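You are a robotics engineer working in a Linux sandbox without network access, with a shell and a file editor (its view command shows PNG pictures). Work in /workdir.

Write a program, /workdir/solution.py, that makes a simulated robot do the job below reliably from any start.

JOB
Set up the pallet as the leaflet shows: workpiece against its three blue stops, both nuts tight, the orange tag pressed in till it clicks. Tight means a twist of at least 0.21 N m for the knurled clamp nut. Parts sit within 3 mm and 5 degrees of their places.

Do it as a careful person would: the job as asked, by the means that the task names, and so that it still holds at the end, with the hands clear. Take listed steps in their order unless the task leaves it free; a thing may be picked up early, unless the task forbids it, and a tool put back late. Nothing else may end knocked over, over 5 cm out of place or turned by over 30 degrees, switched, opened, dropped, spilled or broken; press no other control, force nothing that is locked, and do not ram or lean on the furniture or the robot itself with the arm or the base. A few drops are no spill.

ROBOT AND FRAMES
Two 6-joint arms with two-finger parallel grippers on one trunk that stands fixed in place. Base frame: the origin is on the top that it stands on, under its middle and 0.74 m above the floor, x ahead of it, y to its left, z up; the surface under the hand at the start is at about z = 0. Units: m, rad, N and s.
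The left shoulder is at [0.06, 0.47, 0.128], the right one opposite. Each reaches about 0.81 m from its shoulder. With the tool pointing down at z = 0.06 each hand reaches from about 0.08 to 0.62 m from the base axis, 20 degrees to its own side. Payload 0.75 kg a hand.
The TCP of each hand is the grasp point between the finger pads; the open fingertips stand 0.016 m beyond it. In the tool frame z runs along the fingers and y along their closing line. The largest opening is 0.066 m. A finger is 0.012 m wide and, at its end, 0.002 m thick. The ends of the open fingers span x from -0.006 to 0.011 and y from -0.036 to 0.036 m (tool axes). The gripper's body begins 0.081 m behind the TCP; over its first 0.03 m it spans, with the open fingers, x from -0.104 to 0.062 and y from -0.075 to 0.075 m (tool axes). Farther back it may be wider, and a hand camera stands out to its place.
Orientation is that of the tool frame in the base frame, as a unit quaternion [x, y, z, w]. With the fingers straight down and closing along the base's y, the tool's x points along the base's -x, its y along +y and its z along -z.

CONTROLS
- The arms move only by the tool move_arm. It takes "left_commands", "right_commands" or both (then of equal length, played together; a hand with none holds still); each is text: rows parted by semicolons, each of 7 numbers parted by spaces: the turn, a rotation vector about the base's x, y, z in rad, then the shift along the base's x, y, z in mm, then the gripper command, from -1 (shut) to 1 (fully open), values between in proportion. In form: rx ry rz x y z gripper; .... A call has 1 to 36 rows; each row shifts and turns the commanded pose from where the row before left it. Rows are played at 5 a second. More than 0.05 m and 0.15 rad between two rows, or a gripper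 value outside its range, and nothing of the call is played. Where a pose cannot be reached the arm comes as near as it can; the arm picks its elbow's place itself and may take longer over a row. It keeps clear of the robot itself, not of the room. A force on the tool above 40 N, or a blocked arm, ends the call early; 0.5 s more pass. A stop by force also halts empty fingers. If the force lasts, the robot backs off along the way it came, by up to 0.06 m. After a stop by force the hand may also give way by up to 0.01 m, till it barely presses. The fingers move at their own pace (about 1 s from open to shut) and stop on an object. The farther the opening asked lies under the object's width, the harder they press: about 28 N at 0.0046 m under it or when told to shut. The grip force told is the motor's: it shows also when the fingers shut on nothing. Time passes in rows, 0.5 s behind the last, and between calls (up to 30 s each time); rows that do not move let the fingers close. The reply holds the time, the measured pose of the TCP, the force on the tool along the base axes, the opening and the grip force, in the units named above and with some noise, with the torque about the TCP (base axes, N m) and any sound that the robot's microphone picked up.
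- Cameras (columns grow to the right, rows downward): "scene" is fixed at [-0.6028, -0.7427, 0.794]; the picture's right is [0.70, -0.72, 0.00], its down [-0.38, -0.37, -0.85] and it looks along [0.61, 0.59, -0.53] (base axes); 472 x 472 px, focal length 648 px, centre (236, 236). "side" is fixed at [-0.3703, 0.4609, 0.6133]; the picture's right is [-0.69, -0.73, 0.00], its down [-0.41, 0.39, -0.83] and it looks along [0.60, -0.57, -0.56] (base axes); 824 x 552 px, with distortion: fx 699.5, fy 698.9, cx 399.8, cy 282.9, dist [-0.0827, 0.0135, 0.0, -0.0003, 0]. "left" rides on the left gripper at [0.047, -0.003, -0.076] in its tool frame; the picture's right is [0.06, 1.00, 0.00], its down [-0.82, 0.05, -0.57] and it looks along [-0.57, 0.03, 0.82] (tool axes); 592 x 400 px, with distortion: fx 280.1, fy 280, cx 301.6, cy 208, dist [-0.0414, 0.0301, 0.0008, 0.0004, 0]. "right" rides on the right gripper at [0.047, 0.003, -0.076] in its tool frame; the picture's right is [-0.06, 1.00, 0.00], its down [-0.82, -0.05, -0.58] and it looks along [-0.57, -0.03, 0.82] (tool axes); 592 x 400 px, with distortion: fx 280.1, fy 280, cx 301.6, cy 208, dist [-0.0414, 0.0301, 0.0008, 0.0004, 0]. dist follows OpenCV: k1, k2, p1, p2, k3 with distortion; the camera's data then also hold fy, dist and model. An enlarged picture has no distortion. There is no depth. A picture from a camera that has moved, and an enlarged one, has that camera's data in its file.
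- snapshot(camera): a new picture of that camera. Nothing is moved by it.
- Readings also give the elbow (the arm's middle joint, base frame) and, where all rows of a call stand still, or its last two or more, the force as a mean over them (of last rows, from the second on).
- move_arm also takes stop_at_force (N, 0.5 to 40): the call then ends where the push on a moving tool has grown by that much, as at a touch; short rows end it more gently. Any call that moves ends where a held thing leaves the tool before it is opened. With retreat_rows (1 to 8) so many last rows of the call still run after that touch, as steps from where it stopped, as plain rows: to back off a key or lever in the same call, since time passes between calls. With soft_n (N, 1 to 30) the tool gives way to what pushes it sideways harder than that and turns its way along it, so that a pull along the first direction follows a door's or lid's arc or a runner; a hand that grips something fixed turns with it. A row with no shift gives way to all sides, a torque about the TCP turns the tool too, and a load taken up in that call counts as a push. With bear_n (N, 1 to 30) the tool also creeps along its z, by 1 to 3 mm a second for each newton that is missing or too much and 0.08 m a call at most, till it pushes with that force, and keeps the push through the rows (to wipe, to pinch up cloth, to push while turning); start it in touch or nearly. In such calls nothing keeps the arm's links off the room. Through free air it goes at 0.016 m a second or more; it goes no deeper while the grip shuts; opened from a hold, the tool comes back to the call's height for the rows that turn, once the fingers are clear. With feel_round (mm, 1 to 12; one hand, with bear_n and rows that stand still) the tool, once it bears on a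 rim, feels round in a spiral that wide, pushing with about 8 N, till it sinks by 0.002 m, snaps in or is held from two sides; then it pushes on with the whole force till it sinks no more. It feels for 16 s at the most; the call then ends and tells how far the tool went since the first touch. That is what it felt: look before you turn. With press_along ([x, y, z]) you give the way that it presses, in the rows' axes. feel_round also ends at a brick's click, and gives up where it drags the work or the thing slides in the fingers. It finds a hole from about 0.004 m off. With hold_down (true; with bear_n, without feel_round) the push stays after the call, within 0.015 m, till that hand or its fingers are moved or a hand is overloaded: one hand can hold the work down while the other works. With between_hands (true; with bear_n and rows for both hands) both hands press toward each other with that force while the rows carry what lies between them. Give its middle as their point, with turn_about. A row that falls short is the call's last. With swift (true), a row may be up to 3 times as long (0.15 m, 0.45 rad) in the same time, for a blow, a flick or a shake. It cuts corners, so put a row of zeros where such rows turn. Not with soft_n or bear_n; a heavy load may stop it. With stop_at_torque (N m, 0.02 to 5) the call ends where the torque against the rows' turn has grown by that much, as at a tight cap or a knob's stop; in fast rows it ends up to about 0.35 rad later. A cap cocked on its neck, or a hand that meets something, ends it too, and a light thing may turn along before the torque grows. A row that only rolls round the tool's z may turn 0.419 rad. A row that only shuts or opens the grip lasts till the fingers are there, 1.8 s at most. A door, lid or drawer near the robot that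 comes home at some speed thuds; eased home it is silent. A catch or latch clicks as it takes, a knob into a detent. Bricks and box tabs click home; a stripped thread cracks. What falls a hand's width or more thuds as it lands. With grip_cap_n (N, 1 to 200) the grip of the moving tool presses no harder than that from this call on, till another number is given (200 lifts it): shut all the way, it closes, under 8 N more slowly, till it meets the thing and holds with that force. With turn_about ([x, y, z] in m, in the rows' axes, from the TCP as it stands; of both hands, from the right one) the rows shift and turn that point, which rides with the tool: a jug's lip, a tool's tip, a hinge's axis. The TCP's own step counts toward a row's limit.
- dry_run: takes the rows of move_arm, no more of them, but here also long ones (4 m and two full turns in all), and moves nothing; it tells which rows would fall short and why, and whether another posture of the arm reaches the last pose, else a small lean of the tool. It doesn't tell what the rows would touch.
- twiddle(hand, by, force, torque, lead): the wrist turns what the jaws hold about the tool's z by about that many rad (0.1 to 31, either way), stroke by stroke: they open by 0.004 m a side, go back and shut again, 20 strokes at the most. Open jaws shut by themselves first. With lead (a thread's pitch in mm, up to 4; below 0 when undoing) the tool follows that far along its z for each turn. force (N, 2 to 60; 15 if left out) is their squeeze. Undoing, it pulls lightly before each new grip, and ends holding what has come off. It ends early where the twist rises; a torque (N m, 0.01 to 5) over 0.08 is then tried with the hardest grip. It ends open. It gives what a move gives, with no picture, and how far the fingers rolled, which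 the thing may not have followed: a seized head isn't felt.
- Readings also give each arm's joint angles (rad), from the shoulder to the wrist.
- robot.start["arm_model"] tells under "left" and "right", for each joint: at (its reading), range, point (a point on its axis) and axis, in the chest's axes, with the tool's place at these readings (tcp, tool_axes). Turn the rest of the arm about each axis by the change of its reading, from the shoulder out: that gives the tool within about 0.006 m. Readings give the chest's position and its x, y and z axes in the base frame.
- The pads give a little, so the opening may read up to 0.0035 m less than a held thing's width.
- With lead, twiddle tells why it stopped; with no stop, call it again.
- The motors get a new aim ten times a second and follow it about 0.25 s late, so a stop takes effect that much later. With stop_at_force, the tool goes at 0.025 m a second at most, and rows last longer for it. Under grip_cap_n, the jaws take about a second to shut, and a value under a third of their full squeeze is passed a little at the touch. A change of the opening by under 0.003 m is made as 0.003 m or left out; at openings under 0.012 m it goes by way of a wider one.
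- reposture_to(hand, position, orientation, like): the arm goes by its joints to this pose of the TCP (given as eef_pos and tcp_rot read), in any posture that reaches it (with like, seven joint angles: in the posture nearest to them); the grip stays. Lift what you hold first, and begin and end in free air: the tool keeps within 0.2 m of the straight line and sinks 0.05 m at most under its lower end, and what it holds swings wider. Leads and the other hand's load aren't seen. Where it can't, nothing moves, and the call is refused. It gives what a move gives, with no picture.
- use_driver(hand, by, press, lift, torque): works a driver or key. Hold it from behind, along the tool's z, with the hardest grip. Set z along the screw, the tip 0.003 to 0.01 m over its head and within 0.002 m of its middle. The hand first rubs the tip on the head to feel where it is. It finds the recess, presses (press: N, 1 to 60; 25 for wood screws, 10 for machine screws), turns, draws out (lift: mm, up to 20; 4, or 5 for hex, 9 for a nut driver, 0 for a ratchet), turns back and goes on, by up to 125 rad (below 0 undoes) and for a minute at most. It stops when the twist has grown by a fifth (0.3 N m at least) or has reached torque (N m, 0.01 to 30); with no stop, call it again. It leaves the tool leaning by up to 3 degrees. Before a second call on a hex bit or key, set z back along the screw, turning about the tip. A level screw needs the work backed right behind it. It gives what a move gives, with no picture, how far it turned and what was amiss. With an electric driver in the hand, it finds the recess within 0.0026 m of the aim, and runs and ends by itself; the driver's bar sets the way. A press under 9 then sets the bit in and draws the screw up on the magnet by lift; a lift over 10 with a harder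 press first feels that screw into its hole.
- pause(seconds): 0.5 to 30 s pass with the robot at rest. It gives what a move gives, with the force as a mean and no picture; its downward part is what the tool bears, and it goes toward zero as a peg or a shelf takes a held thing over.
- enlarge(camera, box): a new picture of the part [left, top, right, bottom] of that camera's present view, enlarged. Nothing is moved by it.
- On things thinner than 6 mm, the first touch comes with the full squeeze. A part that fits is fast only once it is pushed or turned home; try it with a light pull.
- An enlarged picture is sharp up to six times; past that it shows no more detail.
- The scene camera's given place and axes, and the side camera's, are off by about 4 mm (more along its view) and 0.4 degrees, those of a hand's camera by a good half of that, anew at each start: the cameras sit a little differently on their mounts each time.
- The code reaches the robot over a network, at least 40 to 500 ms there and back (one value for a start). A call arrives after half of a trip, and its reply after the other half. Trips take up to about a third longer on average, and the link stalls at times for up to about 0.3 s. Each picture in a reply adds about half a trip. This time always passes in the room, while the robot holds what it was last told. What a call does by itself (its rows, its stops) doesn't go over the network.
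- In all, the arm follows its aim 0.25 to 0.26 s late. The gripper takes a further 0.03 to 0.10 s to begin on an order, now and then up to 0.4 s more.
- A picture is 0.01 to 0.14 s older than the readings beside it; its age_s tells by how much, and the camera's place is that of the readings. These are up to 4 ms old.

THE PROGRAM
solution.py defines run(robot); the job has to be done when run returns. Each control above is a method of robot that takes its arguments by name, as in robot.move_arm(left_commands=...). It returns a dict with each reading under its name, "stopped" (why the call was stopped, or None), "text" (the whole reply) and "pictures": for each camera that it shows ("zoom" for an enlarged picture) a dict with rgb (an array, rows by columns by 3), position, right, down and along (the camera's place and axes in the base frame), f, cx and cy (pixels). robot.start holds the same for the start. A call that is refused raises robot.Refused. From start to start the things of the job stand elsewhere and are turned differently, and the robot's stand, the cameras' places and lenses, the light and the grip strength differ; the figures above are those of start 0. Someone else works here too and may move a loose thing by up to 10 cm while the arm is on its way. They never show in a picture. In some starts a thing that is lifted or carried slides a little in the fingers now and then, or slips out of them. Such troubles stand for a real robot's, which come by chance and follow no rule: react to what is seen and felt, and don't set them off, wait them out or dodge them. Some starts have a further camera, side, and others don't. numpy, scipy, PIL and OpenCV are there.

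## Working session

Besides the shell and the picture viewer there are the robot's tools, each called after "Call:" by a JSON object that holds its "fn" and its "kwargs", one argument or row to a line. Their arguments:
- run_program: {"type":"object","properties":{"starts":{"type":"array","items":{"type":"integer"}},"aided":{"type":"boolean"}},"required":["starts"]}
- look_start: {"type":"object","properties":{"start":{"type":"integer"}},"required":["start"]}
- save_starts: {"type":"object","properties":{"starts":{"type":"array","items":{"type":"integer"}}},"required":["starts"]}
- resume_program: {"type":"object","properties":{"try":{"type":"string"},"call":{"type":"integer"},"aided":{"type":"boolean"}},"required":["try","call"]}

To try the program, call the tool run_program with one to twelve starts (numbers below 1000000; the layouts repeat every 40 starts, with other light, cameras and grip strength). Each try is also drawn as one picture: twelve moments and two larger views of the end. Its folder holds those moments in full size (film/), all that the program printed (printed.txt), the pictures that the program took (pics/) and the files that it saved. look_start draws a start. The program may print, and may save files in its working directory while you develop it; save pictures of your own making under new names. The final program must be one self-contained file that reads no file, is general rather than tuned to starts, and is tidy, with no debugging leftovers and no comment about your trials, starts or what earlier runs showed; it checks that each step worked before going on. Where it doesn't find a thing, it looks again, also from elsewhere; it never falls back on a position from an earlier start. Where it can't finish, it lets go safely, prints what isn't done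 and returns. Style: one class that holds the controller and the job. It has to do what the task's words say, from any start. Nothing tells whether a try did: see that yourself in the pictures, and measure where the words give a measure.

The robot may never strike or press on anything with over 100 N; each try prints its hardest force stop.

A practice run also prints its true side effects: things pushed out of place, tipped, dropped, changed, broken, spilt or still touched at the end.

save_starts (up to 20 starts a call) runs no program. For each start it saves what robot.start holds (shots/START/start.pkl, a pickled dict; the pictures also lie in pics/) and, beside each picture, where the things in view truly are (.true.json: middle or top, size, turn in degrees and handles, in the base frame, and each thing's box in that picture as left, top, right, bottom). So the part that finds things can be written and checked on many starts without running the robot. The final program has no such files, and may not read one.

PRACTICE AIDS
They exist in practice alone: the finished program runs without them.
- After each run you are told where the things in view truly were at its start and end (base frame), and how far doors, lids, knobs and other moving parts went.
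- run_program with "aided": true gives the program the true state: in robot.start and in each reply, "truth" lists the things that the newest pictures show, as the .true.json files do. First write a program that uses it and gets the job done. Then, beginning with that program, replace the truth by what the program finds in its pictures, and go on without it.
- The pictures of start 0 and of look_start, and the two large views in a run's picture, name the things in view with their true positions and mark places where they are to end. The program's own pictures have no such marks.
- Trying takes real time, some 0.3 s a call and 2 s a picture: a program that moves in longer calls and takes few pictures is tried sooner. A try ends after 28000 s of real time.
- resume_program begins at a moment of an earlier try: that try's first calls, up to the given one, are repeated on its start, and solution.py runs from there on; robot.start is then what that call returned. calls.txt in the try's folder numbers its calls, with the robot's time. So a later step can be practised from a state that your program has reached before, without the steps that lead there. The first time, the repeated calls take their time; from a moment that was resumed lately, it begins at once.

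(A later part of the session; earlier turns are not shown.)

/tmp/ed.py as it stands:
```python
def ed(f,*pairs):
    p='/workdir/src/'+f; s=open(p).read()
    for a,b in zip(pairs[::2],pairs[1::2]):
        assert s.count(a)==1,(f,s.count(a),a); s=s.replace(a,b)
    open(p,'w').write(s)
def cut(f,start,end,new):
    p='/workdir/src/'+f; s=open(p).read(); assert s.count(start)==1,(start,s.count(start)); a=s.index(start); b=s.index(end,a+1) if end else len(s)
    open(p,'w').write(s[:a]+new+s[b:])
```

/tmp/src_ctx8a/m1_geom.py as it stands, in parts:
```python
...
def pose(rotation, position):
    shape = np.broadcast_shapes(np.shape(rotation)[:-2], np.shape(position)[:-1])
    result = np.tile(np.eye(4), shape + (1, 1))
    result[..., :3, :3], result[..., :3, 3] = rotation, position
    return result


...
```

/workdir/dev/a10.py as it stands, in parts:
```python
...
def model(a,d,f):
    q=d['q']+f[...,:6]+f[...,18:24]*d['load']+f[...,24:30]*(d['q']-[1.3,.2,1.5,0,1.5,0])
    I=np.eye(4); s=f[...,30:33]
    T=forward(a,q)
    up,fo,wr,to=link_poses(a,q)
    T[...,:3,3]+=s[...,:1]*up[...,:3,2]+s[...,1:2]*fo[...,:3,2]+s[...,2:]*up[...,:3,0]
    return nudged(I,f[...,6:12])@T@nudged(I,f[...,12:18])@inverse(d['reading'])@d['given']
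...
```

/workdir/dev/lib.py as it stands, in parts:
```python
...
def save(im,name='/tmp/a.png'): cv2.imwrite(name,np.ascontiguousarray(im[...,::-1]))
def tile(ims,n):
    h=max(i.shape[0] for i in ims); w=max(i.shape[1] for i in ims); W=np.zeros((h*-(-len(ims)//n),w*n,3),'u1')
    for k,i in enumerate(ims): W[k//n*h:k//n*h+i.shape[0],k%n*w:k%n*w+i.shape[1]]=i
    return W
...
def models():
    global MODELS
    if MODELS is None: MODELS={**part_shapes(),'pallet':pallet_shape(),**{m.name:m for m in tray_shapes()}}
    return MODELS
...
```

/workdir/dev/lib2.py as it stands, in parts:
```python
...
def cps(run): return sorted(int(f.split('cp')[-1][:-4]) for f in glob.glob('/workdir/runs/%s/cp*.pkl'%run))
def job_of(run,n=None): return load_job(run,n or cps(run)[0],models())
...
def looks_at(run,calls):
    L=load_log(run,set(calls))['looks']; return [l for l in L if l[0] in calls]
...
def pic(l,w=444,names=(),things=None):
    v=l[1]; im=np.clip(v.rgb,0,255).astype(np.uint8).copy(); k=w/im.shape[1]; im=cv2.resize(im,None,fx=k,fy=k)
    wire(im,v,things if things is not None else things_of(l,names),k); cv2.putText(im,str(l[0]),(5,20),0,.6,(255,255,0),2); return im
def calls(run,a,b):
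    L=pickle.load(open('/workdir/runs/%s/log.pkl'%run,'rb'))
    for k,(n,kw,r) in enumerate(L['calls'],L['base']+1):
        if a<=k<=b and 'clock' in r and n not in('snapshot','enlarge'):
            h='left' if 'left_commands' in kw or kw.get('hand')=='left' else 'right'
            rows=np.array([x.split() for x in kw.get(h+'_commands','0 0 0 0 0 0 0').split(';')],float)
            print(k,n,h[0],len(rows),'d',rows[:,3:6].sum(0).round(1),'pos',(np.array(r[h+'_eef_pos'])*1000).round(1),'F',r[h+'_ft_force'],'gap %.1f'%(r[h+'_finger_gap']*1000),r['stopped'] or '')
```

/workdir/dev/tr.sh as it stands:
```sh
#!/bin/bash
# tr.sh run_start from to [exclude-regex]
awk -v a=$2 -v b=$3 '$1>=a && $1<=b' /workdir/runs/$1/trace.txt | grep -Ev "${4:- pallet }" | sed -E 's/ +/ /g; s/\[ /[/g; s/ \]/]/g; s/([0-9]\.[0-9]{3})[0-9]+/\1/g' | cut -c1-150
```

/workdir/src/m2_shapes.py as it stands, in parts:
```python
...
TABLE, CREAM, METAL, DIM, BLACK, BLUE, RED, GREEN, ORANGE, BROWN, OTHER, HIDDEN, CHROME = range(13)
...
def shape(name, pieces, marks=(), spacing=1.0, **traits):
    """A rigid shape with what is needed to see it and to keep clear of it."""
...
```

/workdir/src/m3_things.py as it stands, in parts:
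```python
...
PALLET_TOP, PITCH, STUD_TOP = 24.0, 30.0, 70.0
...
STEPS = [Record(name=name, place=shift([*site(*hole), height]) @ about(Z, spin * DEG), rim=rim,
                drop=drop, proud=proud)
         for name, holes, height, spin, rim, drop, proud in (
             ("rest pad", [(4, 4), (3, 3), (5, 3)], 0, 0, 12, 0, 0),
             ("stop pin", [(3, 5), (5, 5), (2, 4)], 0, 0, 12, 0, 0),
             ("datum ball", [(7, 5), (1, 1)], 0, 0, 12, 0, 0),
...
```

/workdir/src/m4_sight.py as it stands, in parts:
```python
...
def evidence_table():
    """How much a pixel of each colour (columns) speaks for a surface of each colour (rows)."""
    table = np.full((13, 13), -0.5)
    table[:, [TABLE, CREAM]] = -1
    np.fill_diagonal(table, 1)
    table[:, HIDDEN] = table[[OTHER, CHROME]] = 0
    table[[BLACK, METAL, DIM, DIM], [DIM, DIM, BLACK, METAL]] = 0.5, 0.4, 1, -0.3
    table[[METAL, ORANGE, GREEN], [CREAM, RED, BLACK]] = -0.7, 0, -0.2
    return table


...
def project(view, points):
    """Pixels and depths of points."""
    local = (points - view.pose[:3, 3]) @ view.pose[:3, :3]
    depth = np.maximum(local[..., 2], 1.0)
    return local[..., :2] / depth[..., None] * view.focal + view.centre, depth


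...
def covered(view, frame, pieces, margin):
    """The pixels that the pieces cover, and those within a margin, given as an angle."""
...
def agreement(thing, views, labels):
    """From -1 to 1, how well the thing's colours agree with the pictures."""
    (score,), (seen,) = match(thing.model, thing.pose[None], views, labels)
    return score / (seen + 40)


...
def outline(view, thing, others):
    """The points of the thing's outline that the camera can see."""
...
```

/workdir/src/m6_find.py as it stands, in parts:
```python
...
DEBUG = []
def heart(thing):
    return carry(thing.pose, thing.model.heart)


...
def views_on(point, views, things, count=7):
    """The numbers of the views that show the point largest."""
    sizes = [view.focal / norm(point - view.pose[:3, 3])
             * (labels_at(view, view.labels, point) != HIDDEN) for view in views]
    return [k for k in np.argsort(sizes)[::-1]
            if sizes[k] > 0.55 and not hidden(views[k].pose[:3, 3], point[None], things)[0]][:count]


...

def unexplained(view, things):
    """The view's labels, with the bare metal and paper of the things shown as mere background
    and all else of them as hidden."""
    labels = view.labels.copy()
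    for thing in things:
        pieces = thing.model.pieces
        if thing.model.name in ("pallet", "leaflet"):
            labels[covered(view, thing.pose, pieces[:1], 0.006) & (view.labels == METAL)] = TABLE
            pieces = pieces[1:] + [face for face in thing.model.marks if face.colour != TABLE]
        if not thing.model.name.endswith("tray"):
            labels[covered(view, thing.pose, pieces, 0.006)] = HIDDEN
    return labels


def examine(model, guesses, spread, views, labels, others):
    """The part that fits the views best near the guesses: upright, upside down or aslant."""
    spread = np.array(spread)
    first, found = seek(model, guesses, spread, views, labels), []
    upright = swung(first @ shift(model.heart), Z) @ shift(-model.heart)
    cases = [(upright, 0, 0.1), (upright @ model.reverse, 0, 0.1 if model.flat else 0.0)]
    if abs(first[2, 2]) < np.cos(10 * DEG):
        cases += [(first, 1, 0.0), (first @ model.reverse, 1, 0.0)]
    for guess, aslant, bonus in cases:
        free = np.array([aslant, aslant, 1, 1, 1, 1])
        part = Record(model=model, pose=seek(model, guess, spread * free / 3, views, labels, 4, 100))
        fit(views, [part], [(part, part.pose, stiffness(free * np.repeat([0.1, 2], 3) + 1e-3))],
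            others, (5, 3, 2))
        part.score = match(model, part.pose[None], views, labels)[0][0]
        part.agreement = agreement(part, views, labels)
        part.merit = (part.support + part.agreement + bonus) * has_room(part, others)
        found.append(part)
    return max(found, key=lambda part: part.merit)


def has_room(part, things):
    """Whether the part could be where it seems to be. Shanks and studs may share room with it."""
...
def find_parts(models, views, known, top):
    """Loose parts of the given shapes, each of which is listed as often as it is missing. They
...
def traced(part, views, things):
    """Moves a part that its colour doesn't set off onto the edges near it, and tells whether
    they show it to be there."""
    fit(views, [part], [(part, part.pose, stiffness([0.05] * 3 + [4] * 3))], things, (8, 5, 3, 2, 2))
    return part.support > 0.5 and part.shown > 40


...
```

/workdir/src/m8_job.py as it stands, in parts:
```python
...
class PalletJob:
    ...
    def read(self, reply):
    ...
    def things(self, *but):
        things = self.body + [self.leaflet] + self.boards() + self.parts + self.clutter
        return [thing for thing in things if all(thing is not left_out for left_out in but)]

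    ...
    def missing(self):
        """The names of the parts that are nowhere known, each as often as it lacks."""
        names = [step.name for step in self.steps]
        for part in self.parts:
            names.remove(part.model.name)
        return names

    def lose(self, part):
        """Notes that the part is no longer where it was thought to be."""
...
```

```bash
cd /workdir; cat > /tmp/a.py <<'E'
exec(open('/workdir/dev/lib2.py').read())
run='036_start24'
J=job_of(run,65)
for a in J.arms:
    if a.held: p=a.held; J.robot=Record(base=0,log=[]); J.lose(p)
L=looks_at(run,range(68,81)); V=[l[1] for l in L]; print([l[0] for l in L])
print(J.missing())
DEBUG.clear()
found=find_parts([J.models[n] for n in J.missing()],V,J.things(),PALLET_TOP+STUD_TOP)
print(found)
for p in DEBUG: print(p.model.name,heart(p),p.pose[:3,2],'sup %.2f agr %.2f merit %.2f'%(p.support,p.agreement,p.merit),has_room(p,J.things()))
true=Record(model=J.models['rest pad'],pose=J.pallet.pose@STEPS[0].place)
print(heart(true), views_on(heart(true),V,J.things()), agreement(true,V,[v.labels for v in V]), traced(true,V,J.things()),true.support, heart(true))
ims=[]
for v in V:
    px,d=project(v,heart(true)); x,y=px.round().astype(int)
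    im=cv2.copyMakeBorder(np.clip(v.rgb,0,255).astype(np.uint8),40,40,40,40,0)[max(y,0):y+80,max(x,0):x+80]
    lb=cv2.copyMakeBorder(np.uint8(v.labels==RED)*255,40,40,40,40,0)[max(y,0):y+80,max(x,0):x+80]
    if im.shape[:2]==(80,80): ims.append(cv2.resize(np.vstack([im,np.dstack([lb]*3)]),None,fx=2,fy=2,interpolation=0))
save(tile(ims,6),'/tmp/a.png')
E
rm -f /tmp/a.png; python3 /tmp/a.py
```

```text
lost rest pad [179.32 -40.47  57.1 ]
[70, 72, 74, 76, 78, 80]
['rest pad']
[]
rest pad [376.81  56.68  42.49] [-0. -0.  1.] sup 0.34 agr -0.78 merit -0.00 False
rest pad [178.5  -39.07  29.61] [-0.  0.  1.] sup 0.79 agr -0.09 merit 0.81 True
[178.58 -38.85  29.5 ] [np.int64(0), np.int64(2), np.int64(5), np.int64(4), np.int64(3)] 0.7010259205118274 True 0.814579848627844 [178.46 -39.04  29.59]
```

View /tmp/a.png

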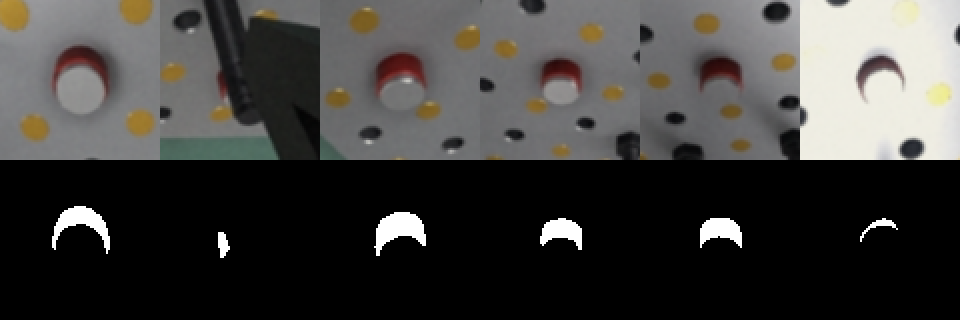

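```bash
cd /workdir; cat src/m2_shapes.py | sed -n 1,120p
```

```text
# ---------------------------------------------------------------- shapes made of convex pieces

TABLE, CREAM, METAL, DIM, BLACK, BLUE, RED, GREEN, ORANGE, BROWN, OTHER, HIDDEN, CHROME = range(13)
CREASE = HIDDEN  # the colour of a line within a face that shows only from close by
EDGE_TRUST = {METAL: 0.4, CREAM: 0.5, OTHER: 0.1, CHROME: 0.7}
SIGHT_LINES = unit(grid(*[np.linspace(-1, 1, 5)] * 3))
SIGHT_LINES = np.unique(SIGHT_LINES[norm(SIGHT_LINES, axis=1) > 0.5].round(4), axis=0)


def circle(radius, centre=(0, 0), sides=32):
    angles = np.arange(sides) * 2 * np.pi / sides
    return np.c_[np.cos(angles), np.sin(angles)] * radius + centre


def rounded(length, width, radius, centre=(0, 0), sides=20):
    angles = (np.arange(sides) + 0.5) * 2 * np.pi / sides
    ring = np.c_[np.cos(angles), np.sin(angles)]
    return ring * radius + np.sign(ring) * [length / 2 - radius, width / 2 - radius] + centre


def at_height(outline, height):
    return np.c_[outline, np.full(len(outline), height)]


def patch(spans, height=20):
    """Points spread over a rectangle."""
    return at_height(grid(*[np.linspace(*span, 8) for span in spans]), height)


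def piece(colour, corners, rough=None):
    """A convex piece. Sight lines and clearances go by its rough corners."""
    rough = np.asarray(corners if rough is None else rough, float)
    centre = (rough.min(axis=0) + rough.max(axis=0)) / 2
    return Record(colour=colour, corners=np.asarray(corners, float), rough=rough, centre=centre,
                  radius=norm(rough - centre, axis=1).max(), trust=EDGE_TRUST.get(colour, 1.0),
                  planes=np.unique(ConvexHull(rough).equations.round(3) + 0.0, axis=0))


def turned(colour, profile, centre=(0, 0)):
    """A piece from the lathe; the profile lists (radius, height)."""
    fine, rough = (np.vstack([at_height(circle(r, centre, sides), z) for r, z in set(profile)])
                   for sides in (32, 12))
    return piece(colour, fine, rough)


def disc(colour, radius, bottom, top, lower=0.0, upper=0.0):
    """A cylinder whose lower and upper rims are chamfered by so much."""
    return turned(colour, [(radius - lower, bottom), (radius, bottom + lower),
                           (radius, top - upper), (radius - upper, top)])


def slab(colour, outline, bottom, top, lower=0.0, upper=0.0):
    """A prism whose lower and upper rims are chamfered by about so much."""
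    inward = (outline.mean(axis=0) - outline) / (np.ptp(outline, axis=0) / 2)
    layers = {(lower, bottom), (0.0, bottom + lower), (0.0, top - upper), (upper, top)}
    return piece(colour, np.vstack([at_height(outline + inward * by, z) for by, z in layers]),
                 np.vstack([at_height(outline, bottom), at_height(outline, top)]))


def box(colour, *spans):
    return piece(colour, grid(*spans))


def mark(colour, outline, height, facing=1, trust=1.0):
    """A patch or the mouth of a hole on a level face; the outline runs counterclockwise."""
    corners = at_height(outline, height)
    return Record(colour=colour, corners=corners, rough=corners, facing=facing, trust=trust)


def along_lines(starts, ends, spacing):
    """Evenly spread points on lines, and for each the number of its line."""
    counts = np.ceil(norm(ends - starts, axis=1) / spacing).astype(int)
    line = np.repeat(np.arange(len(starts)), counts)
    share = (np.arange(len(line)) - np.repeat(np.cumsum(counts) - counts, counts) + 0.5)
    return starts[line] + (ends - starts)[line] * (share / counts[line])[:, None], line


def hull_edges(corners):
    """Both ends of each edge and the normals of the two faces that meet there."""
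    hull = ConvexHull(corners)
    face, slot = np.nonzero(hull.neighbors > np.arange(len(hull.neighbors))[:, None])
    first, second = hull.equations[face, :3], hull.equations[hull.neighbors[face, slot], :3]
    real = np.sum(first * second, axis=1) < 0.9999
    starts, ends = (corners[hull.simplices[face, (slot + k) % 3]] for k in (1, 2))
    return starts[real], ends[real], first[real], second[real]


def edge_table(pieces, marks, spacing):
    """Points that may lie on an outline: they do where just one of their two faces is in view."""
    rows = []
    for item in pieces + marks:
        if any(item is face for face in marks):
            starts, ends = item.corners, np.roll(item.corners, -1, axis=0)
            first = np.tile(Z * item.facing, (len(starts), 1))
            second, outward = first * 0, np.cross(ends - starts, Z)
        else:
            starts, ends, first, second = hull_edges(item.corners)
            outward = first + second
        points, line = along_lines(starts, ends, spacing)
        length = norm(ends - starts, axis=1) / np.bincount(line)
        rows.append([points, unit(ends - starts)[line], unit(outward)[line], first[line],
                     second[line], np.full(len(line), item.colour), item.trust * length[line]])
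    names = "points", "tangents", "outward", "first", "second", "colours", "weights"
    return Record(**dict(zip(names, map(np.concatenate, zip(*rows)))))


def surface_points(corners, count):
    """Points spread over a hull, with their normals and the area that each stands for."""
    hull = ConvexHull(corners)
    a, b, c = np.moveaxis(corners[hull.simplices], 1, 0)
    areas = np.cumsum(norm(np.cross(b - a, c - a), axis=1) / 2)
    index = np.arange(count) + 0.5
    face = np.searchsorted(areas, index / count * areas[-1])
    u, v = np.sqrt(index * 0.7549 % 1)[:, None], (index * 0.5698 % 1)[:, None]
    points = (1 - u) * a[face] + u * ((1 - v) * b[face] + v * c[face])
    return points, hull.equations[face, :3], np.full(count, areas[-1] / count)
```

```bash
cd /workdir; cat dev/sum.py; python3 dev/sum.py 036 | cut -c1-400
```

```text
import sys,glob,re
for d in sorted(glob.glob('/workdir/runs/%s_start*'%sys.argv[1]),key=lambda d:int(d.split('start')[1])):
    o=[]; pk=0
    try: L=open(d+'/trace.txt').read().split('\n')
    except Exception: continue
    for l in L:
        w=l.split()
        if len(w)<3: continue
        if w[2]=='handover': o.append('H')
        elif w[2]=='putdown': o.append('D')
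        elif w[2]=='peck': pk+=1
        elif w[2]=='lost': o.append('lost:'+w[3])
        elif w[2]=='further': o.append('{%s}'%' '.join(w[3:])[:40])
        elif w[2]=='CP' and len(w)>3 and w[3]=='mishap':
            t=' '.join(w[4:]); t='slip' if 'left the tool' in t else t[:60].replace('the ','')
            o.append('<%s %s>'%(w[0],t))
        elif w[2]=='CP' and len(w)>3 and w[3]=='done': o.append(w[-1][:4]+(str(pk) if pk else '')); pk=0
    print(d.split('start')[1]+':',' '.join(o),L[-2].split()[1] if len(L)>1 else '')
3: pad1 pad1 pad2 pin1 pin4 lost:stop pin1 ball1 ball2 post1 post1 work stra2 stra1 wash1 wash1 nut1 nut1 tag2 t1096
12: pad1 pad1 lost:rest H pad2 pin2 pin1 lost:stop H pin1 ball2 <294 slip> lost:datum {the datum ball has slipped out} ball4 post3 lost:heel H post1 work stra1 <504 slip> lost:strap {the strap has slipped out} stra1 wash1 wash1 nut1 nut1 tag3 t1193
13: pad1 pad2 pad1 pin1 pin1 lost:stop H pin1 ball1 ball1 post1 post1 work stra1 stra1 wash1 wash1 nut1 nut1 tag2 t1421
14: pad1 <106 rest pad won't go in> <126 rest pad won't go in> pad3 pad2 pin1 pin1 pin1 ball1 ball2 post1 post1 work stra1 stra1 wash1 wash1 nut1 lost:nut nut3 tag2 t1152
16: pad1 pad1 pad1 pin1 pin1 pin1 ball1 ball1 post1 post1 work stra2 stra1 wash1 wash1 nut2 nut1 tag2 t1255
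19: pad1 pad1 pad2 pin2 pin2 pin1 ball1 ball1 post1 lost:heel H post1 <376 slip> lost:workpiece {the workpiece has slipped out} work stra1 stra1 wash1 wash1 nut1 lost:nut <633 nut is not where it was> nut1 tag2 t1523
20: pad1 pad2 pad1 pin1 pin1 pin1 ball2 <274 something is in way of left hand> ball1 post1 post1 work stra2 stra1 wash1 wash1 nut2 nut1 tag2 t1235
21: pad1 pad1 pad1 pin1 pin1 lost:stop H pin1 ball1 ball1 post1 post1 work stra1 stra1 wash1 <469 washer has swung in fingers> wash1 nut2 nut1 tag2 t1179
22: pad2 pad1 pad1 pin1 pin1 pin1 ball2 lost:datum lost:datum <274 datum ball is not where it was> lost:datum lost:datum <300 datum ball is not where it was> lost:datum D lost:datum lost:datum <347 datum ball is not where it was> lost:datum H ball1 post1 post1 work stra1 stra1 wash1 wash1 nut1 nut1 tag3 t1506
24: <65 slip> lost:rest {the rest pad has slipped out} <97 something is in way of left hand> <109 something is in way of left hand> D lost:rest lost:rest H <173 something is in way of right hand> <183 something is in way of right hand> <195 something is in way of right hand> D lost:rest <234 something is in way of right hand> <244 something is in way of right hand> <254 something is in way of righ
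25: pad1 pad2 pad1 pin1 pin1 lost:stop H pin1 ball2 ball3 post1 post1 work stra1 stra1 wash1 wash2 nut2 nut1 tag2 t1074
26: pad1 pad2 lost:rest H pad2 pin1 pin1 pin1 ball1 lost:washer lost:datum H ball1 post1 post1 work stra2 stra1 wash1 wash1 nut1 <737 slip> lost:nut {the nut has slipped out} nut1 tag2 t1413
```

```bash
cd /workdir; cp -r src /tmp/src_ctx9a; echo 14; dev/tr.sh 036_start14 84 145; echo 22; dev/tr.sh 036_start22 240 400
```

```text
14
85 t147 refit rest pad 0.81 0.47 90 [-0.01 -0.01 0. -0.16 0.68 -0.12]
87 t149 refit rest pad 0.79 0.52 81 [-0.02 -0.02 0. 0.21 0.02 0.07]
90 t153 grip left rest pad 20 18.2 28.003
92 t155 hold [1.34 -0.26 17.82] [0.01 -0. -1.] [0.97 0.86 0.93 0.8 0.54]
92 t155 placing left 1.7 [[-0.36 0.93 0.01] [-0. 0.01 -1.]]
94 t158 hold [1.41 -0.39 17.88] [0.01 0. -1.] [0.93 0.73 0.86 0.78 0.61]
104 t169 peck rest pad [0.02 -0.09 -9.02] [1.1, -2.9, 1.2]
106 t171 refit rest pad 0.2 0.51 32 [1.4 0.79 -0.01 0.25 -0.56 0.13]
106 t171 down [0.06 -0.25 0.7] 0.658 [1.4, -1.1, -0.8]
106 t171 CP mishap the rest pad won't go in
109 t175 hold [1.35 -0.36 18.03] [0.01 -0. -1.] [0.94 0.77 0.91 0.86 0.65]
109 t175 placing left 1.6 [[-0.36 0.93 0.01] [-0. 0.01 -1.]]
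111 t177 hold [1.45 -0.41 17.87] [0. 0. -1.] [0.94 0.81 0.91 0.74 0.58]
124 t192 peck rest pad [-0.23 0.04 -9.76] [1.5, -1.1, 1.8]
126 t194 refit rest pad 0.16 0.39 33 [0.2 -0.21 0. -0.3 -0.44 0.02]
126 t194 down [0.04 -0.46 0.51] 0.212 [-0.1, -2.0, 2.7]
126 t194 CP mishap the rest pad won't go in
129 t198 hold [1.34 -0.38 18.08] [0.01 0. -1.] [0.99 0.72 0.91 0.86 0.65]
129 t198 placing left 1.6 [[-0.36 0.93 0.01] [-0. 0.01 -1.]]
131 t200 hold [1.4 -0.41 17.96] [0.01 0. -1.] [0.94 0.84 0.93 0.77 0.6]
141 t211 peck rest pad [-0. 0.02 -8.28] [-0.6, -4.1, 1.2]
143 t213 refit rest pad 0.38 0.34 31 [4.75 1.54 0.01 0.3 -0.1 -0.98]
143 t213 down [0.01 -0.06 1.32] 0.216 [-0.5, 0.9, 0.9]
22
241 t394 grip right datum ball 16 14.8 29.162
243 t396 hold [2.09 -0.18 18.46] [-0.17 -0. -0.99] [0.85 0.68 0.8 0.74 0.]
243 t396 placing right 2.1 [[-0.56 0.81 -0.17] [0.1 -0.14 -0.99]]
245 t403 hold [2.09 -0.19 19.07] [-0.2 0. -0.98] [0.81 0.8 0.78 0.7 0.]
254 t414 peck datum ball [0.26 -0.29 -4.62] [1.5, 2.3, 1.4]
255 t417 peck datum ball [-0.24 -0.32 -8.67] [4.0, 1.5, 1.6]
257 t418 refit datum ball 0.78 0.13 40 [-0.47 -0.52 0. -0.16 0.16 0.37]
257 t418 down [0.11 -0.21 1.43] 0.293 [0.3, -1.5, 0.5]
261 t422 refit datum ball 0.9 0.48 82 [-0.41 -0.25 0. 0.1 0.17 0.95]
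261 t422 misfit datum ball [0.25 -0.41 0. -0.18 0.09 0.95]
261 t422 CP done datum ball
270 t447 lost datum ball [239.84 60.69 8.06]
270 t447 found datum ball [240.54 59.27 10.9] [0.25 -0.9 0.36] 0.41 0.47
270 t447 choice left inf [[0.89 0.09 -0.45] [-9.4 -2.87 14.87]] [[-0.41 0.02 -0.91] [244.26 55.31 22.97]]
274 t461 refit datum ball 0.23 0.32 102 [0. -0.03 -0.14 2.1 -0.45 0.01]
274 t461 lost datum ball [240.54 59.27 10.9]
274 t461 CP mishap the datum ball is not where it was
289 t495 found datum ball [240.1 59.81 10.26] [0.26 -0.91 0.32] 0.43 0.59
297 t513 lost datum ball [240.1 59.81 10.26]
297 t513 found datum ball [240.18 59.69 9.06] [0.07 -0.97 0.23] 0.48 0.42
297 t513 choice left inf [[0.94 0.27 -0.19] [-10.29 -0.8 11.2]] [[-0.27 -0.05 -0.96] [245.14 57.07 19.16]]
300 t526 refit datum ball 0.31 0.54 97 [0. 0.02 0.15 -0.25 -0.08 0.02]
300 t526 lost datum ball [240.18 59.69 9.06]
300 t526 CP mishap the datum ball is not where it was
315 t558 found datum ball [239.84 60.77 8.47] [0.17 -0.98 -0.03] 0.62 0.47
323 t578 lost datum ball [239.84 60.77 8.47]
323 t578 traced datum ball [240.02 60.54 7.42] 0.688
323 t578 choice left inf [[-0.87 0.49 -0.01] [9.27 -7.98 10.28]] [[-0.12 -0. -0.99] [244.45 56.95 19.05]]
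326 t590 refit datum ball 0.8 0.71 101 [-0. -0. 0.18 -0.23 -0.02 -0.01]
328 t593 refit datum ball 0.91 0.67 101 [-0.02 -0. 0.03 -0.06 0.05 0.43]
330 t597 grip left datum ball 44.0 42.5 52.948
331 t599 putdown [330.3 264.25 22.18] 37.324
343 t627 lost datum ball [327.17 265.48 11.99]
343 t627 found datum ball [327.31 265.31 8.7] [0.02 -0.98 0.2] 0.47 0.76
343 t627 choice left 12.2 [[0.74 0.2 -0.64] [-10.12 -2.71 15.18]] [[-0.01 0.48 -0.88] [327.44 258.43 20.82]]
347 t642 refit datum ball 0.35 0.57 89 [-0. 0.05 0.49 0.36 -1.3 -0.05]
347 t642 lost datum ball [327.31 265.31 8.7]
347 t642 CP mishap the datum ball is not where it was
362 t674 found datum ball [327.12 265.68 8.24] [0.1 -0.99 0.05] 0.67 0.69
370 t693 lost datum ball [327.12 265.68 8.24]
370 t693 found datum ball [327.45 265.94 8.12] [0.1 -0.99 0.03] 0.69 0.74
370 t693 choice left 15.4 [[1. 0. 0.] [-12. 0. -5.5]] [[-0.09 -0.04 -1.] [327.36 277.81 19.75]]
373 t701 refit datum ball 0.84 0.56 95 [0.04 0.02 1.17 -0.27 -0.06 -0.58]
375 t703 refit datum ball 0.85 0.56 94 [0.03 0. -0.09 -0.27 -0.31 -0.05]
383 t715 grip left datum ball 10 8.6 18.316
385 t717 hold [-4.31 -0.1 13.41] [-1. 0.01 0.02] [0.96 0.47 0.53 0. 0.]
385 t717 handover 6.9 [205.15 -121.11 115.07] [[-0.17 0. -0.98] [0.11 -0. 21.16]]
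387 t722 hold [-4.22 -0.12 13.22] [-1. 0.01 0.02] [0.91 0.54 0.52 0. 0.]
390 t728 refit datum ball 0.92 0.43 84 [0.16 -0.15 -0.44 0.1 -0.81 -0.62]
392 t731 refit datum ball 0.84 0.48 86 [0.13 -0.01 -0.15 -0.07 0.06 -0.02]
394 t734 grip right datum ball 16 14.4 28.512
398 t741 hold [3.12 -0.18 21.18] [-0.2 -0. -0.98] [0.79 0.55 0.76 0.68 0.]
398 t741 placing right 1.3 [[0.92 -0.34 -0.2] [-0.18 0.07 -0.98]]
400 t747 hold [2.86 -0.19 22.37] [-0.22 0. -0.98] [0.81 0.61 0.79 0.71 0.]
```

```bash
cd /workdir; cat > /tmp/a.py <<'E'
exec(open('/workdir/dev/lib2.py').read())
l=looks_at('036_start14',[106,126,143]); l2=looks_at('036_start22',[274,300,347])
save(tile([pic(x,444,()) for x in l]+[pic(x,444,('datum ball',)) for x in l2],3),'/tmp/a.png')
E
rm -f /tmp/a.png; python3 /tmp/a.py; dev/tr.sh 036_start20 258 300;  dev/tr.sh 036_start21 458 490; dev/tr.sh 036_start19 615 660
```

```text
259 t448 grip left datum ball 16 14.8 29.000
261 t450 hold [1.03 -0.1 19.94] [-0. 0. -1.] [0.91 0.73 0.77 0.58 0.]
261 t450 placing left 1.1 [[-0.71 0.71 -0.] [0. 0. -1.]]
263 t453 hold [1.04 -0.08 19.96] [-0. 0. -1.] [0.88 0.56 0.45 0. 0.]
274 t468 CP mishap something is in the way of the left hand
277 t472 hold [1.21 -0.02 20.08] [-0.04 -0.01 -1.] [0.86 0.69 0.87 0.63 0.]
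277 t472 placing left 1.1 [[0.81 -0.58 -0.04] [-0.03 0.02 -1.]]
279 t479 hold [1.14 0.02 20.39] [-0.04 -0. -1.] [0.87 0.63 0.64 0. 0.]
287 t490 peck datum ball [-0.47 0.79 -6.23] [-0.2, -3.2, 1.4]
289 t492 refit datum ball 0.64 0.29 25 [-0.73 -0.83 -0. -0.56 0.4 -1.39]
289 t492 down [-0.28 0.1 -0.22] 1.359 [0.1, -0.1, 0.3]
293 t496 refit datum ball 0.9 0.0 77 [0.11 -0.97 0.01 -0.03 0.15 -0.27]
293 t496 misfit datum ball [0.97 0.1 -0. -0.15 -0.03 -0.27]
293 t496 CP done datum ball
293 t496 choice left 2.4 [[-0.15 0.09 -0.98] [-0.65 0.38 35.24]] [[0.01 0.17 -0.98] [283.24 167.04 47.24]]
297 t511 refit heel post 0.78 -0.35 101 [-0.01 -0.02 0. 0.34 -0.38 -0.29]
299 t514 refit heel post 0.74 -0.24 102 [-0.01 -0. 0. -0.05 0.2 -0.14]
460 t736 refit washer 0.84 0.9 51 [0. 0. 0. 0.32 -0.2 -1.28]
462 t739 refit washer 0.82 0.91 51 [0. -0. -0. 0.28 0.31 -0.37]
464 t742 grip right washer 26 24.8 42.0
466 t744 hold [0.54 -0.18 15.97] [0.49 0.01 -0.87] [0.68 0.85 0.85 0.81 0.81]
466 t744 placing right 2.4 [[-0.51 0.71 0.49] [-0.28 0.4 -0.87]]
468 t750 hold [1.38 -0.15 15.47] [0.2 0. -0.98] [0.69 0.84 0.89 0.75 0.91]
469 t750 CP mishap the washer has swung in the fingers
472 t755 hold [0.96 -0.16 16.01] [0.24 0.01 -0.97] [0.89 0.91 0.89 0.76 0.]
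472 t755 placing right 1.3 [[-0.88 -0.42 0.24] [-0.22 -0.1 -0.97]]
474 t759 hold [0.75 -0.21 16.32] [0.27 0.01 -0.96] [0.86 0.88 0.86 0.78 0.53]
486 t775 peck washer [0.73 -0.46 -9.83] [-0.9, 3.2, 1.7]
488 t776 refit washer 0.91 0.82 35 [0.68 -1.4 0.01 0.16 0.05 -0.38]
488 t776 down [0.34 0.2 4.7] 1.815 [1.0, 2.9, 0.5]
616 t1157 refit nut 0.81 0.58 109 [-0.33 0.1 0. -0.25 -0.04 -0.]
616 t1157 misfit nut [-0.1 -0.34 0. 0.05 -0.25 0.21]
619 t1163 !! stopped in row 3 (right hand): the torque grew by the amount asked; the commanded pose is now the measured one
619 t1163 snug stopped in row 3 (right hand): the torque grew by the amount asked; the commanded pose is now the measured one
620 t1164 twist 0.22 -2.136 [0.6 -0.09 -0.09] [1.9, -1.5, -0.2] 27.3
621 t1166 twist 0.31 -2.04 [0.69 -0.09 -0.09] [0.9, -1.2, -0.2] 27.3
622 t1168 twist 0.31 -1.943 [1.59 -0.09 -0.17] [0.8, -1.4, 0.6] 27.5
623 t1169 twist 0.1 -1.836 [2.96 -0.41 -0.18] [2.4, -1.4, -0.7] 27.3
624 t1171 twist 0.2 -1.734 [4.26 -0.79 -0.23] [3.0, -1.3, 1.4] 26.9
625 t1172 twist 0.3 -1.644 [5.63 -1.12 -0.14] [2.6, -1.0, 2.0] 26.7
626 t1174 twist 0.39 -1.545 [6.62 -1.84 -0.02] [3.9, -1.3, 3.1] 26.2
630 t1177 refit nut 0.85 0.55 109 [-0.5 0.19 -0. -0.03 -0.01 -0.81]
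630 t1177 misfit nut [-0.19 -0.5 0. 0.01 -0.03 -0.81]
630 t1177 CP done nut
630 t1177 choice right 3.1 [[-0. 0. -1.] [-1.93 0.52 22.]] [[-0. 0. -1.] [175.86 -316.43 35.]]
633 t1186 refit nut 0.08 -0.94 109 [-0. -0. 0. 0.05 1.88 0.01]
633 t1186 lost nut [174.67 -318.04 25.]
633 t1186 CP mishap the nut is not where it was
647 t1217 found nut [146.56 -228.34 25.] [0. 0. 1.] 0.78 0.3
647 t1217 choice right 3.0 [[-0. 0. -1.] [-2. 0. 22.]] [[-0. -0. -1.] [146.63 -226.34 35.]]
650 t1225 refit nut 0.79 0.52 108 [-0. 0.01 -0. 0.36 0.15 -1.8]
652 t1228 refit nut 0.74 0.59 109 [0.01 0.01 0. -0.29 0.27 -0.16]
654 t1233 grip right nut 30 27.3 45.007
656 t1235 hold [0.68 -0.29 20.01] [-0. -0. -1.] [0.84 0.81 0.88 0.72 0.]
656 t1235 placing right 0.7 [[-0.77 -0.63 -0.] [0.01 0. -1.]]
658 t1239 hold [0.54 -0.31 20.11] [0.01 0. -1.] [0.74 0.72 0.82 0.7 0.]
```

View /tmp/a.png

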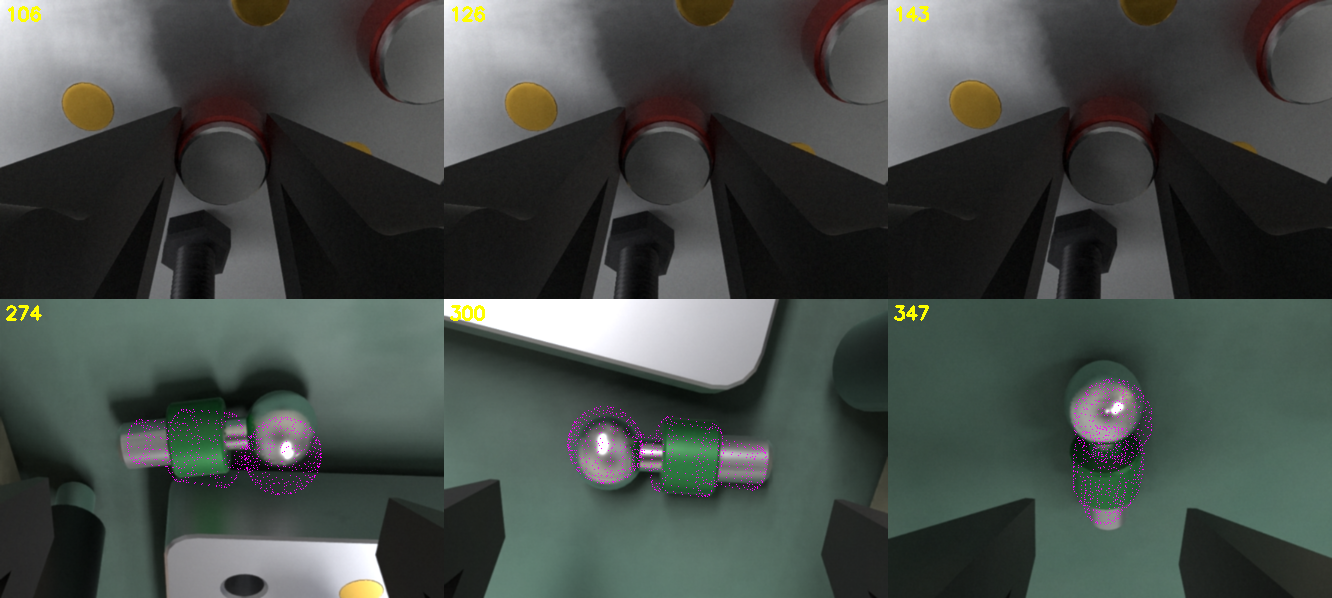

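```bash
cd /workdir; cat > /tmp/a.py <<'E'
exec(open('/workdir/dev/lib2.py').read())
calls('036_start20',262,290)
l=looks_at('036_start20',range(264,275))
save(tile([pic(x,444,()) for x in l],3),'/tmp/a.png')
E
rm -f /tmp/a.png; python3 /tmp/a.py; dev/tr.sh 036_start20 262 276 xxx
```

```text
262 move_arm l 7 d [ -43.8 -145.9   48.8] pos [ 86.   58.6 132.1] F [0.9, 3.1, -2.0] gap 14.8 
265 move_arm l 5 d [  2.5   1.5 -68.6] pos [89.2 57.2 68.5] F [1.0, 0.1, 0.2] gap 14.8 
267 move_arm l 5 d [ 6.6 -0.3 -7.4] pos [90.6 57.  61.4] F [0.1, 0.3, -0.4] gap 14.8 
269 move_arm l 3 d [ 0.3 -0.4 -4.2] pos [90.8 56.4 59.2] F [-1.0, 0.9, 8.5] gap 14.8 
270 move_arm l 3 d [ 0.4 -0.1 -1.3] pos [90.9 56.3 59.2] F [-1.3, 2.1, 7.4] gap 14.8 
271 move_arm l 3 d [ 0.3  0.  -1.3] pos [91.  56.2 59.2] F [-3.1, 3.2, 9.0] gap 14.8 
272 move_arm l 3 d [ 0.2  0.1 -1.3] pos [91.  56.1 59.2] F [-1.4, 2.4, 13.6] gap 14.8 
273 move_arm l 3 d [ 0.2  0.2 -1.3] pos [91.1 55.8 59.4] F [-1.2, 3.4, 13.8] gap 14.8 
274 move_arm l 3 d [ 0.2  0.3 -1.4] pos [91.6 55.4 59.3] F [-0.9, 3.5, 16.5] gap 14.8 
275 pause r 1 d [0. 0. 0.] pos [ 385.6 -334.2  316.5] F [-0.4, 0.0, -0.2] gap 23.7 
276 move_arm l 7 d [-0.9 -3.4 57.7] pos [91.7 58.3 93.6] F [0.1, 0.5, -1.6] gap 14.8 
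278 move_arm l 28 d [-2.4  2.9 26.3] pos [ 88.8  54.8 134.3] F [0.3, 0.3, 0.2] gap 14.8 
281 move_arm l 5 d [ -7.3   2.4 -59.4] pos [86.8 57.8 74.8] F [0.7, -0.1, 0.8] gap 14.8 
283 move_arm l 5 d [-1.3  0.2 -6.7] pos [84.4 58.2 69. ] F [0.7, -0.3, 0.3] gap 14.8 
285 move_arm l 3 d [ 5.   0.4 -4.8] pos [84.5 58.1 64.3] F [-0.7, 0.0, 0.9] gap 14.8 
286 move_arm l 3 d [ 0.7  0.1 -0.2] pos [86.  58.1 63.8] F [0.2, -0.4, -0.2] gap 14.8 
287 move_arm l 7 d [ -3.6   3.3 -10.7] pos [85.3 59.1 54.7] F [-0.2, -3.2, 1.4] gap 14.8 
288 move_arm l 5 d [ 3.7 -3.4 -4.3] pos [85.5 58.4 48.7] F [0.1, -0.1, 0.3] gap 14.8 
290 move_arm l 1 d [0. 0. 0.] pos [86.  58.5 46.7] F [0.4, -0.5, 0.9] gap 26.6 
263 t453 hold [1.04 -0.08 19.96] [-0. 0. -1.] [0.88 0.56 0.45 0. 0.]
264 t453 pallet 0.79 572 [-0.57 -1.34 -0.17 2.06 -0.76 -3.55]
266 t456 pallet 0.85 457 [-0.62 -0.55 -0.36 2.24 -1.5 -3.52]
268 t458 pallet 0.8 516 [-0.75 -0.72 -0.03 -0.48 -0.06 -3.23]
274 t468 CP mishap something is in the way of the left hand
```

View /tmp/a.png

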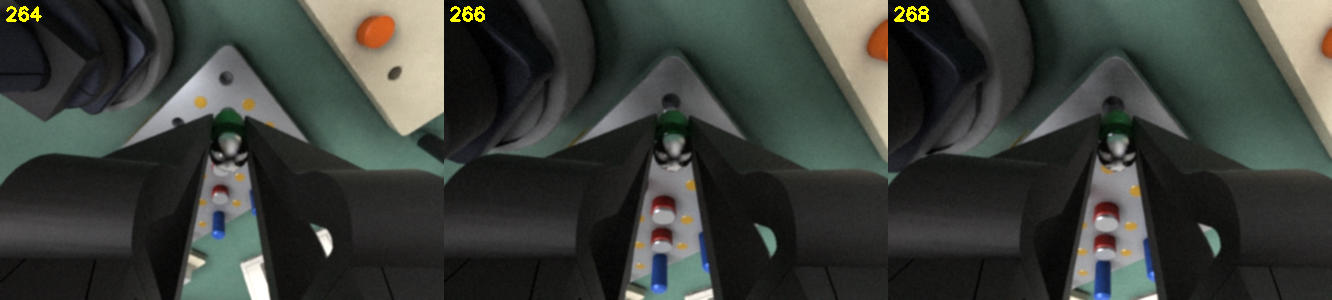

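```bash
cd /workdir; for f in runs/0[23]*/trace.txt; do grep -A3 "CP mishap.*left the tool" $f | grep " lost " | sed -E "s/ +/ /g; s|^|$(basename $(dirname $f)) |" ; done | cut -c1-100; for f in runs/03[356]*/trace.txt; do echo -n "$(basename $(dirname $f)):$(grep -c 'CP mishap.*left the tool' $f) "; done
```

```text
035_start12 130 t239 lost rest pad [ 32.6 177.38 91.44]
035_start12 342 t620 lost datum ball [152.12 178.56 109.65]
035_start13 179 t355 lost stop pin [214.7 104.18 103.51]
035_start13 344 t705 lost datum ball [149.34 176.06 67.32]
035_start3 466 t709 lost strap [ 158. -283.22 104.1 ]
036_start12 295 t459 lost datum ball [151.87 221.95 65.29]
036_start12 505 t748 lost strap [ 165.78 -148.72 111.68]
036_start19 378 t741 lost workpiece [ 238.94 -259.19 119.86]
036_start24 67 t124 lost rest pad [179.77 -40.09 97.39]
036_start26 738 t1175 lost nut [ 98.77 -201.15 107.43]
033_start1:2 033_start10:0 033_start11:1 033_start17:1 033_start18:0 033_start2:0 033_start23:0 033_start32:0 033_start4:3 033_start5:0 033_start7:2 033_start8:0 035_start0:0 035_start1:0 035_start11:0 035_start12:2 035_start13:2 035_start14:0 035_start15:0 035_start23:0 035_start3:1 035_start6:0 035_start8:0 035_start9:0 036_start12:2 036_start13:0 036_start14:0 036_start16:0 036_start19:1 036_start20:0 036_start21:0 036_start22:0 036_start24:1 036_start25:0 036_start26:1 036_start3:0 
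```

```bash
cd /workdir; grep -n "workpiece" runs/035_start12/trace.txt | tail -12 | cut -c1-160; cat > /tmp/e1.py <<'E'
exec(open('dev/ed.py').read())
ed('m2_shapes.py','''TABLE, CREAM, METAL, DIM, BLACK, BLUE, RED, GREEN, ORANGE, BROWN, OTHER, HIDDEN, CHROME = range(13)''',
'''(TABLE, CREAM, METAL, DIM, BLACK, BLUE, RED, GREEN, ORANGE, BROWN, OTHER, HIDDEN, CHROME,
 BARE) = range(14)''')
ed('m4_sight.py','''np.full((13, 13), -0.5)
    table[:, [TABLE, CREAM]] = -1''','''np.full((14, 14), -0.5)
    table[:, [TABLE, CREAM, BARE]] = -1''',
'''    table[[METAL, ORANGE, GREEN], [CREAM, RED, BLACK]] = -0.7, 0, -0.2''',
'''    table[[METAL, METAL, ORANGE, GREEN], [CREAM, BARE, RED, BLACK]] = -0.7, 0, 0, -0.2''')
E
cat dev/ed.py; python3 /tmp/e1.py; sed -n 120,177p src/m2_shapes.py; grep -n "def leaflet_shape" -A22 src/m5_room.py
```

```text
344:691 t1188 lost workpiece [165.56 -39.1   61.15]
345:800 t1394 CP mishap no workpiece is to be seen
346:901 t1586 CP mishap no workpiece is to be seen
347:1002 t1764 CP mishap no workpiece is to be seen
348:1101 t1954 CP mishap no workpiece is to be seen
349:1202 t2148 CP mishap no workpiece is to be seen
350:1301 t2329 CP mishap no workpiece is to be seen
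351:1400 t2513 CP mishap no workpiece is to be seen
352:1501 t2702 CP mishap no workpiece is to be seen
353:1601 t2889 CP mishap no workpiece is to be seen
354:1700 t3077 CP mishap no workpiece is to be seen
355:1802 t3268 CP mishap no workpiece is to be seen
def ed(f,*pairs):
    p='/workdir/src/'+f; s=open(p).read()
    for a,b in zip(pairs[::2],pairs[1::2]):
        assert s.count(a)==1,(f,s.count(a),a); s=s.replace(a,b)
    open(p,'w').write(s)
def cut(f,start,end,new):
    p='/workdir/src/'+f; s=open(p).read(); assert s.count(start)==1,(start,s.count(start)); a=s.index(start); b=s.index(end,a+1) if end else len(s)
    open(p,'w').write(s[:a]+new+s[b:])


def spot_table(pieces, marks):
    """Coloured spots on a shape, and the area that each shows along each of the sight lines."""
    rows, marks = [], [face for face in marks if face.colour != CREASE]
    for item in pieces:
        if item.colour < OTHER:
            count = int(np.clip(ConvexHull(item.corners).area ** 0.6 * 1.2, 20, 500))
            points, normals, areas = surface_points(item.corners, count)
            for face in marks:
                ring = face.corners[:, :2].astype(np.float32)
                covered = [cv2.pointPolygonTest(ring, (x, y), False) > 0 for x, y, _ in points]
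                areas[covered & (abs(points[:, 2] - face.corners[0, 2]) < 0.5)] = 0
            rows.append([points, normals, areas, np.full(count, item.colour)])
    for face in marks:
        if face.colour != OTHER:
            middle = face.corners.mean(axis=0)
            points = middle + 0.6 * (face.corners[::len(face.corners) // 4][:4] - middle)
            area = cv2.contourArea(face.corners[:, :2].astype(np.float32))
            rows.append([points, np.tile(Z * face.facing, (4, 1)), np.full(4, area),
                         np.full(4, face.colour)])
    points, normals, areas, colours = map(np.concatenate, zip(*rows))
    shown = np.array([areas * np.maximum(normals @ line, 0)
                      * ~shadowed(pieces, line * 1000, points) for line in SIGHT_LINES])
    used = shown.max(axis=0) > 0
    return Record(points=points[used], colours=colours[used], shown=shown[:, used])


def shadowed(pieces, eye, points):
    """Which points have one of the pieces between them and the eye."""
    rays = points - eye
    lengths = norm(rays, axis=1)
    rays = rays / lengths[:, None]
    result = np.zeros(len(points), bool)
    for item in pieces:
        toward = item.centre - eye
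        passing = toward @ toward - (rays @ toward) ** 2 < item.radius ** 2
        near = np.nonzero(passing & ~result)[0]
        if len(near):
            slope = rays[near] @ item.planes[:, :3].T + 1e-9
            cross = (-0.2 - item.planes[:, 3] - item.planes[:, :3] @ eye) / slope
            enter = np.where(slope < 0, cross, 0).max(axis=1)
            leave = np.where(slope > 0, cross, np.inf).min(axis=1)
            result[near] = enter < np.minimum(leave, lengths[near] - 1)
    return result


def shape(name, pieces, marks=(), spacing=1.0, **traits):
    """A rigid shape with what is needed to see it and to keep clear of it."""
    marks = list(marks)
    rims = [along_lines(*hull_edges(item.rough)[:2], 7.0)[0] for item in pieces]
    points = np.vstack([item.rough for item in pieces] + rims)
    points = points[np.unique((points / 2.5).round(), axis=0, return_index=True)[1]]
    centre = (points.min(axis=0) + points.max(axis=0)) / 2
    model = Record(name=name, pieces=pieces, marks=marks, points=points, centre=centre,
                   radius=norm(points - centre, axis=1).max(), **traits)
    if spacing:
        model.edges, model.spots = edge_table(pieces, marks, spacing), spot_table(pieces, marks)
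43:def leaflet_shape(width=440):
44-    """The easel, from the middle of its foot, and strips of the bare bench round it."""
45-    easel = piece(METAL, [(x, y, z) for x, z in ((0, 0), (145, 285), (190, 0))
46-                          for y in (-width / 2, width / 2)])
47-    strips = [rounded(24, 60, 1, (-14, y)) for y in range(-210, 211, 30)] + [
48-        rounded(60, 24, 1, (x, side * (width / 2 + 14))) for side in (-1, 1) for x in (0, 15, 30)]
49-    return shape("leaflet", [easel], [mark(TABLE, strip, 0) for strip in strips], 10.0, colour=METAL)
50-
51-
52-def distance_to(pieces, points):
53-    """A lower bound on how far the points are from the pieces; below zero inside."""
54-    return np.min([(points @ item.planes[:, :3].T + item.planes[:, 3]).max(axis=-1)
55-                   for item in pieces], axis=0)
56-
57-
58-def clearance(model, frames, things, enough=20.0):
59-    """For each pose of the shape, its least distance from the things, up to what is enough."""
60-    frames = np.reshape(frames, (-1, 4, 4))
61-    least, backs = np.full(len(frames), enough), inverse(frames)
62-    for thing in things:
63-        index = np.nonzero((least > 0) & (distance_to(model.pieces, carry(backs, carry(
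64-            thing.pose, thing.model.centre))) < thing.model.radius + least))[0]
65-        if not len(index):
```

```bash
cd /workdir; cat > /tmp/e2.py <<'E'
exec(open('dev/ed.py').read())
cut('m6_find.py','def unexplained(','def examine(','''def stray_edges(view, things):
    """The pixels near edges that none of the things accounts for."""
    level = np.log(view.rgb.mean(axis=2).clip(0) + 30)
    slope = np.hypot(*np.gradient(level))
    known = np.uint8(view.labels == HIDDEN)
    for thing in things:
        if hasattr(thing.model, "edges"):
            columns, rows = outline(view, thing, []).pixels.round().astype(int).T
            known[rows, columns] = 1
    stray = (slope > 0.035) & (cv2.dilate(known, np.ones((9, 9))) == 0)
    return cv2.blur(np.float32(stray), (9, 9)) > 0.15


def unexplained(view, things):
    """The view's labels, with what the things account for shown as hidden or as bare background.
    A part that lies on a flat thing still shows, even metal on metal."""
    labels, bare = view.labels.copy(), (view.labels == METAL) & ~stray_edges(view, things)
    for thing in things:
        model = thing.model
        if model.name == "leaflet":
            labels[covered(view, thing.pose, model.pieces, 0.006) & (view.labels == METAL)] = BARE
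        elif model.name in ("pallet", "workpiece"):
            ...
    return labels


''')
E
cat > /tmp/a.py <<'E'
exec(open('/workdir/dev/lib2.py').read())
run='035_start12'
print(cps(run))
L=looks_at(run,range(692,715)); print([l[0] for l in L])
ims=[]
for l in L[:3]:
    v=l[1]; level=np.log(v.rgb.mean(axis=2).clip(0)+30); slope=np.hypot(*np.gradient(level))
    ims+=[pic(l,592,()),np.dstack([np.uint8(np.clip(slope/0.08,0,1)*255)]*3)]
save(tile(ims,2),'/tmp/a.png')
E
rm -f /tmp/a.png; python3 /tmp/a.py
```

```text
[52, 80, 109, 128, 153, 217, 248, 276, 331, 340, 387, 398, 444, 530, 558, 618, 642, 649, 680, 800, 901, 1002, 1101, 1202, 1301, 1400, 1501, 1601, 1700, 1802]
[693, 695, 697, 699, 701, 703, 705, 707, 709, 711, 713]
```

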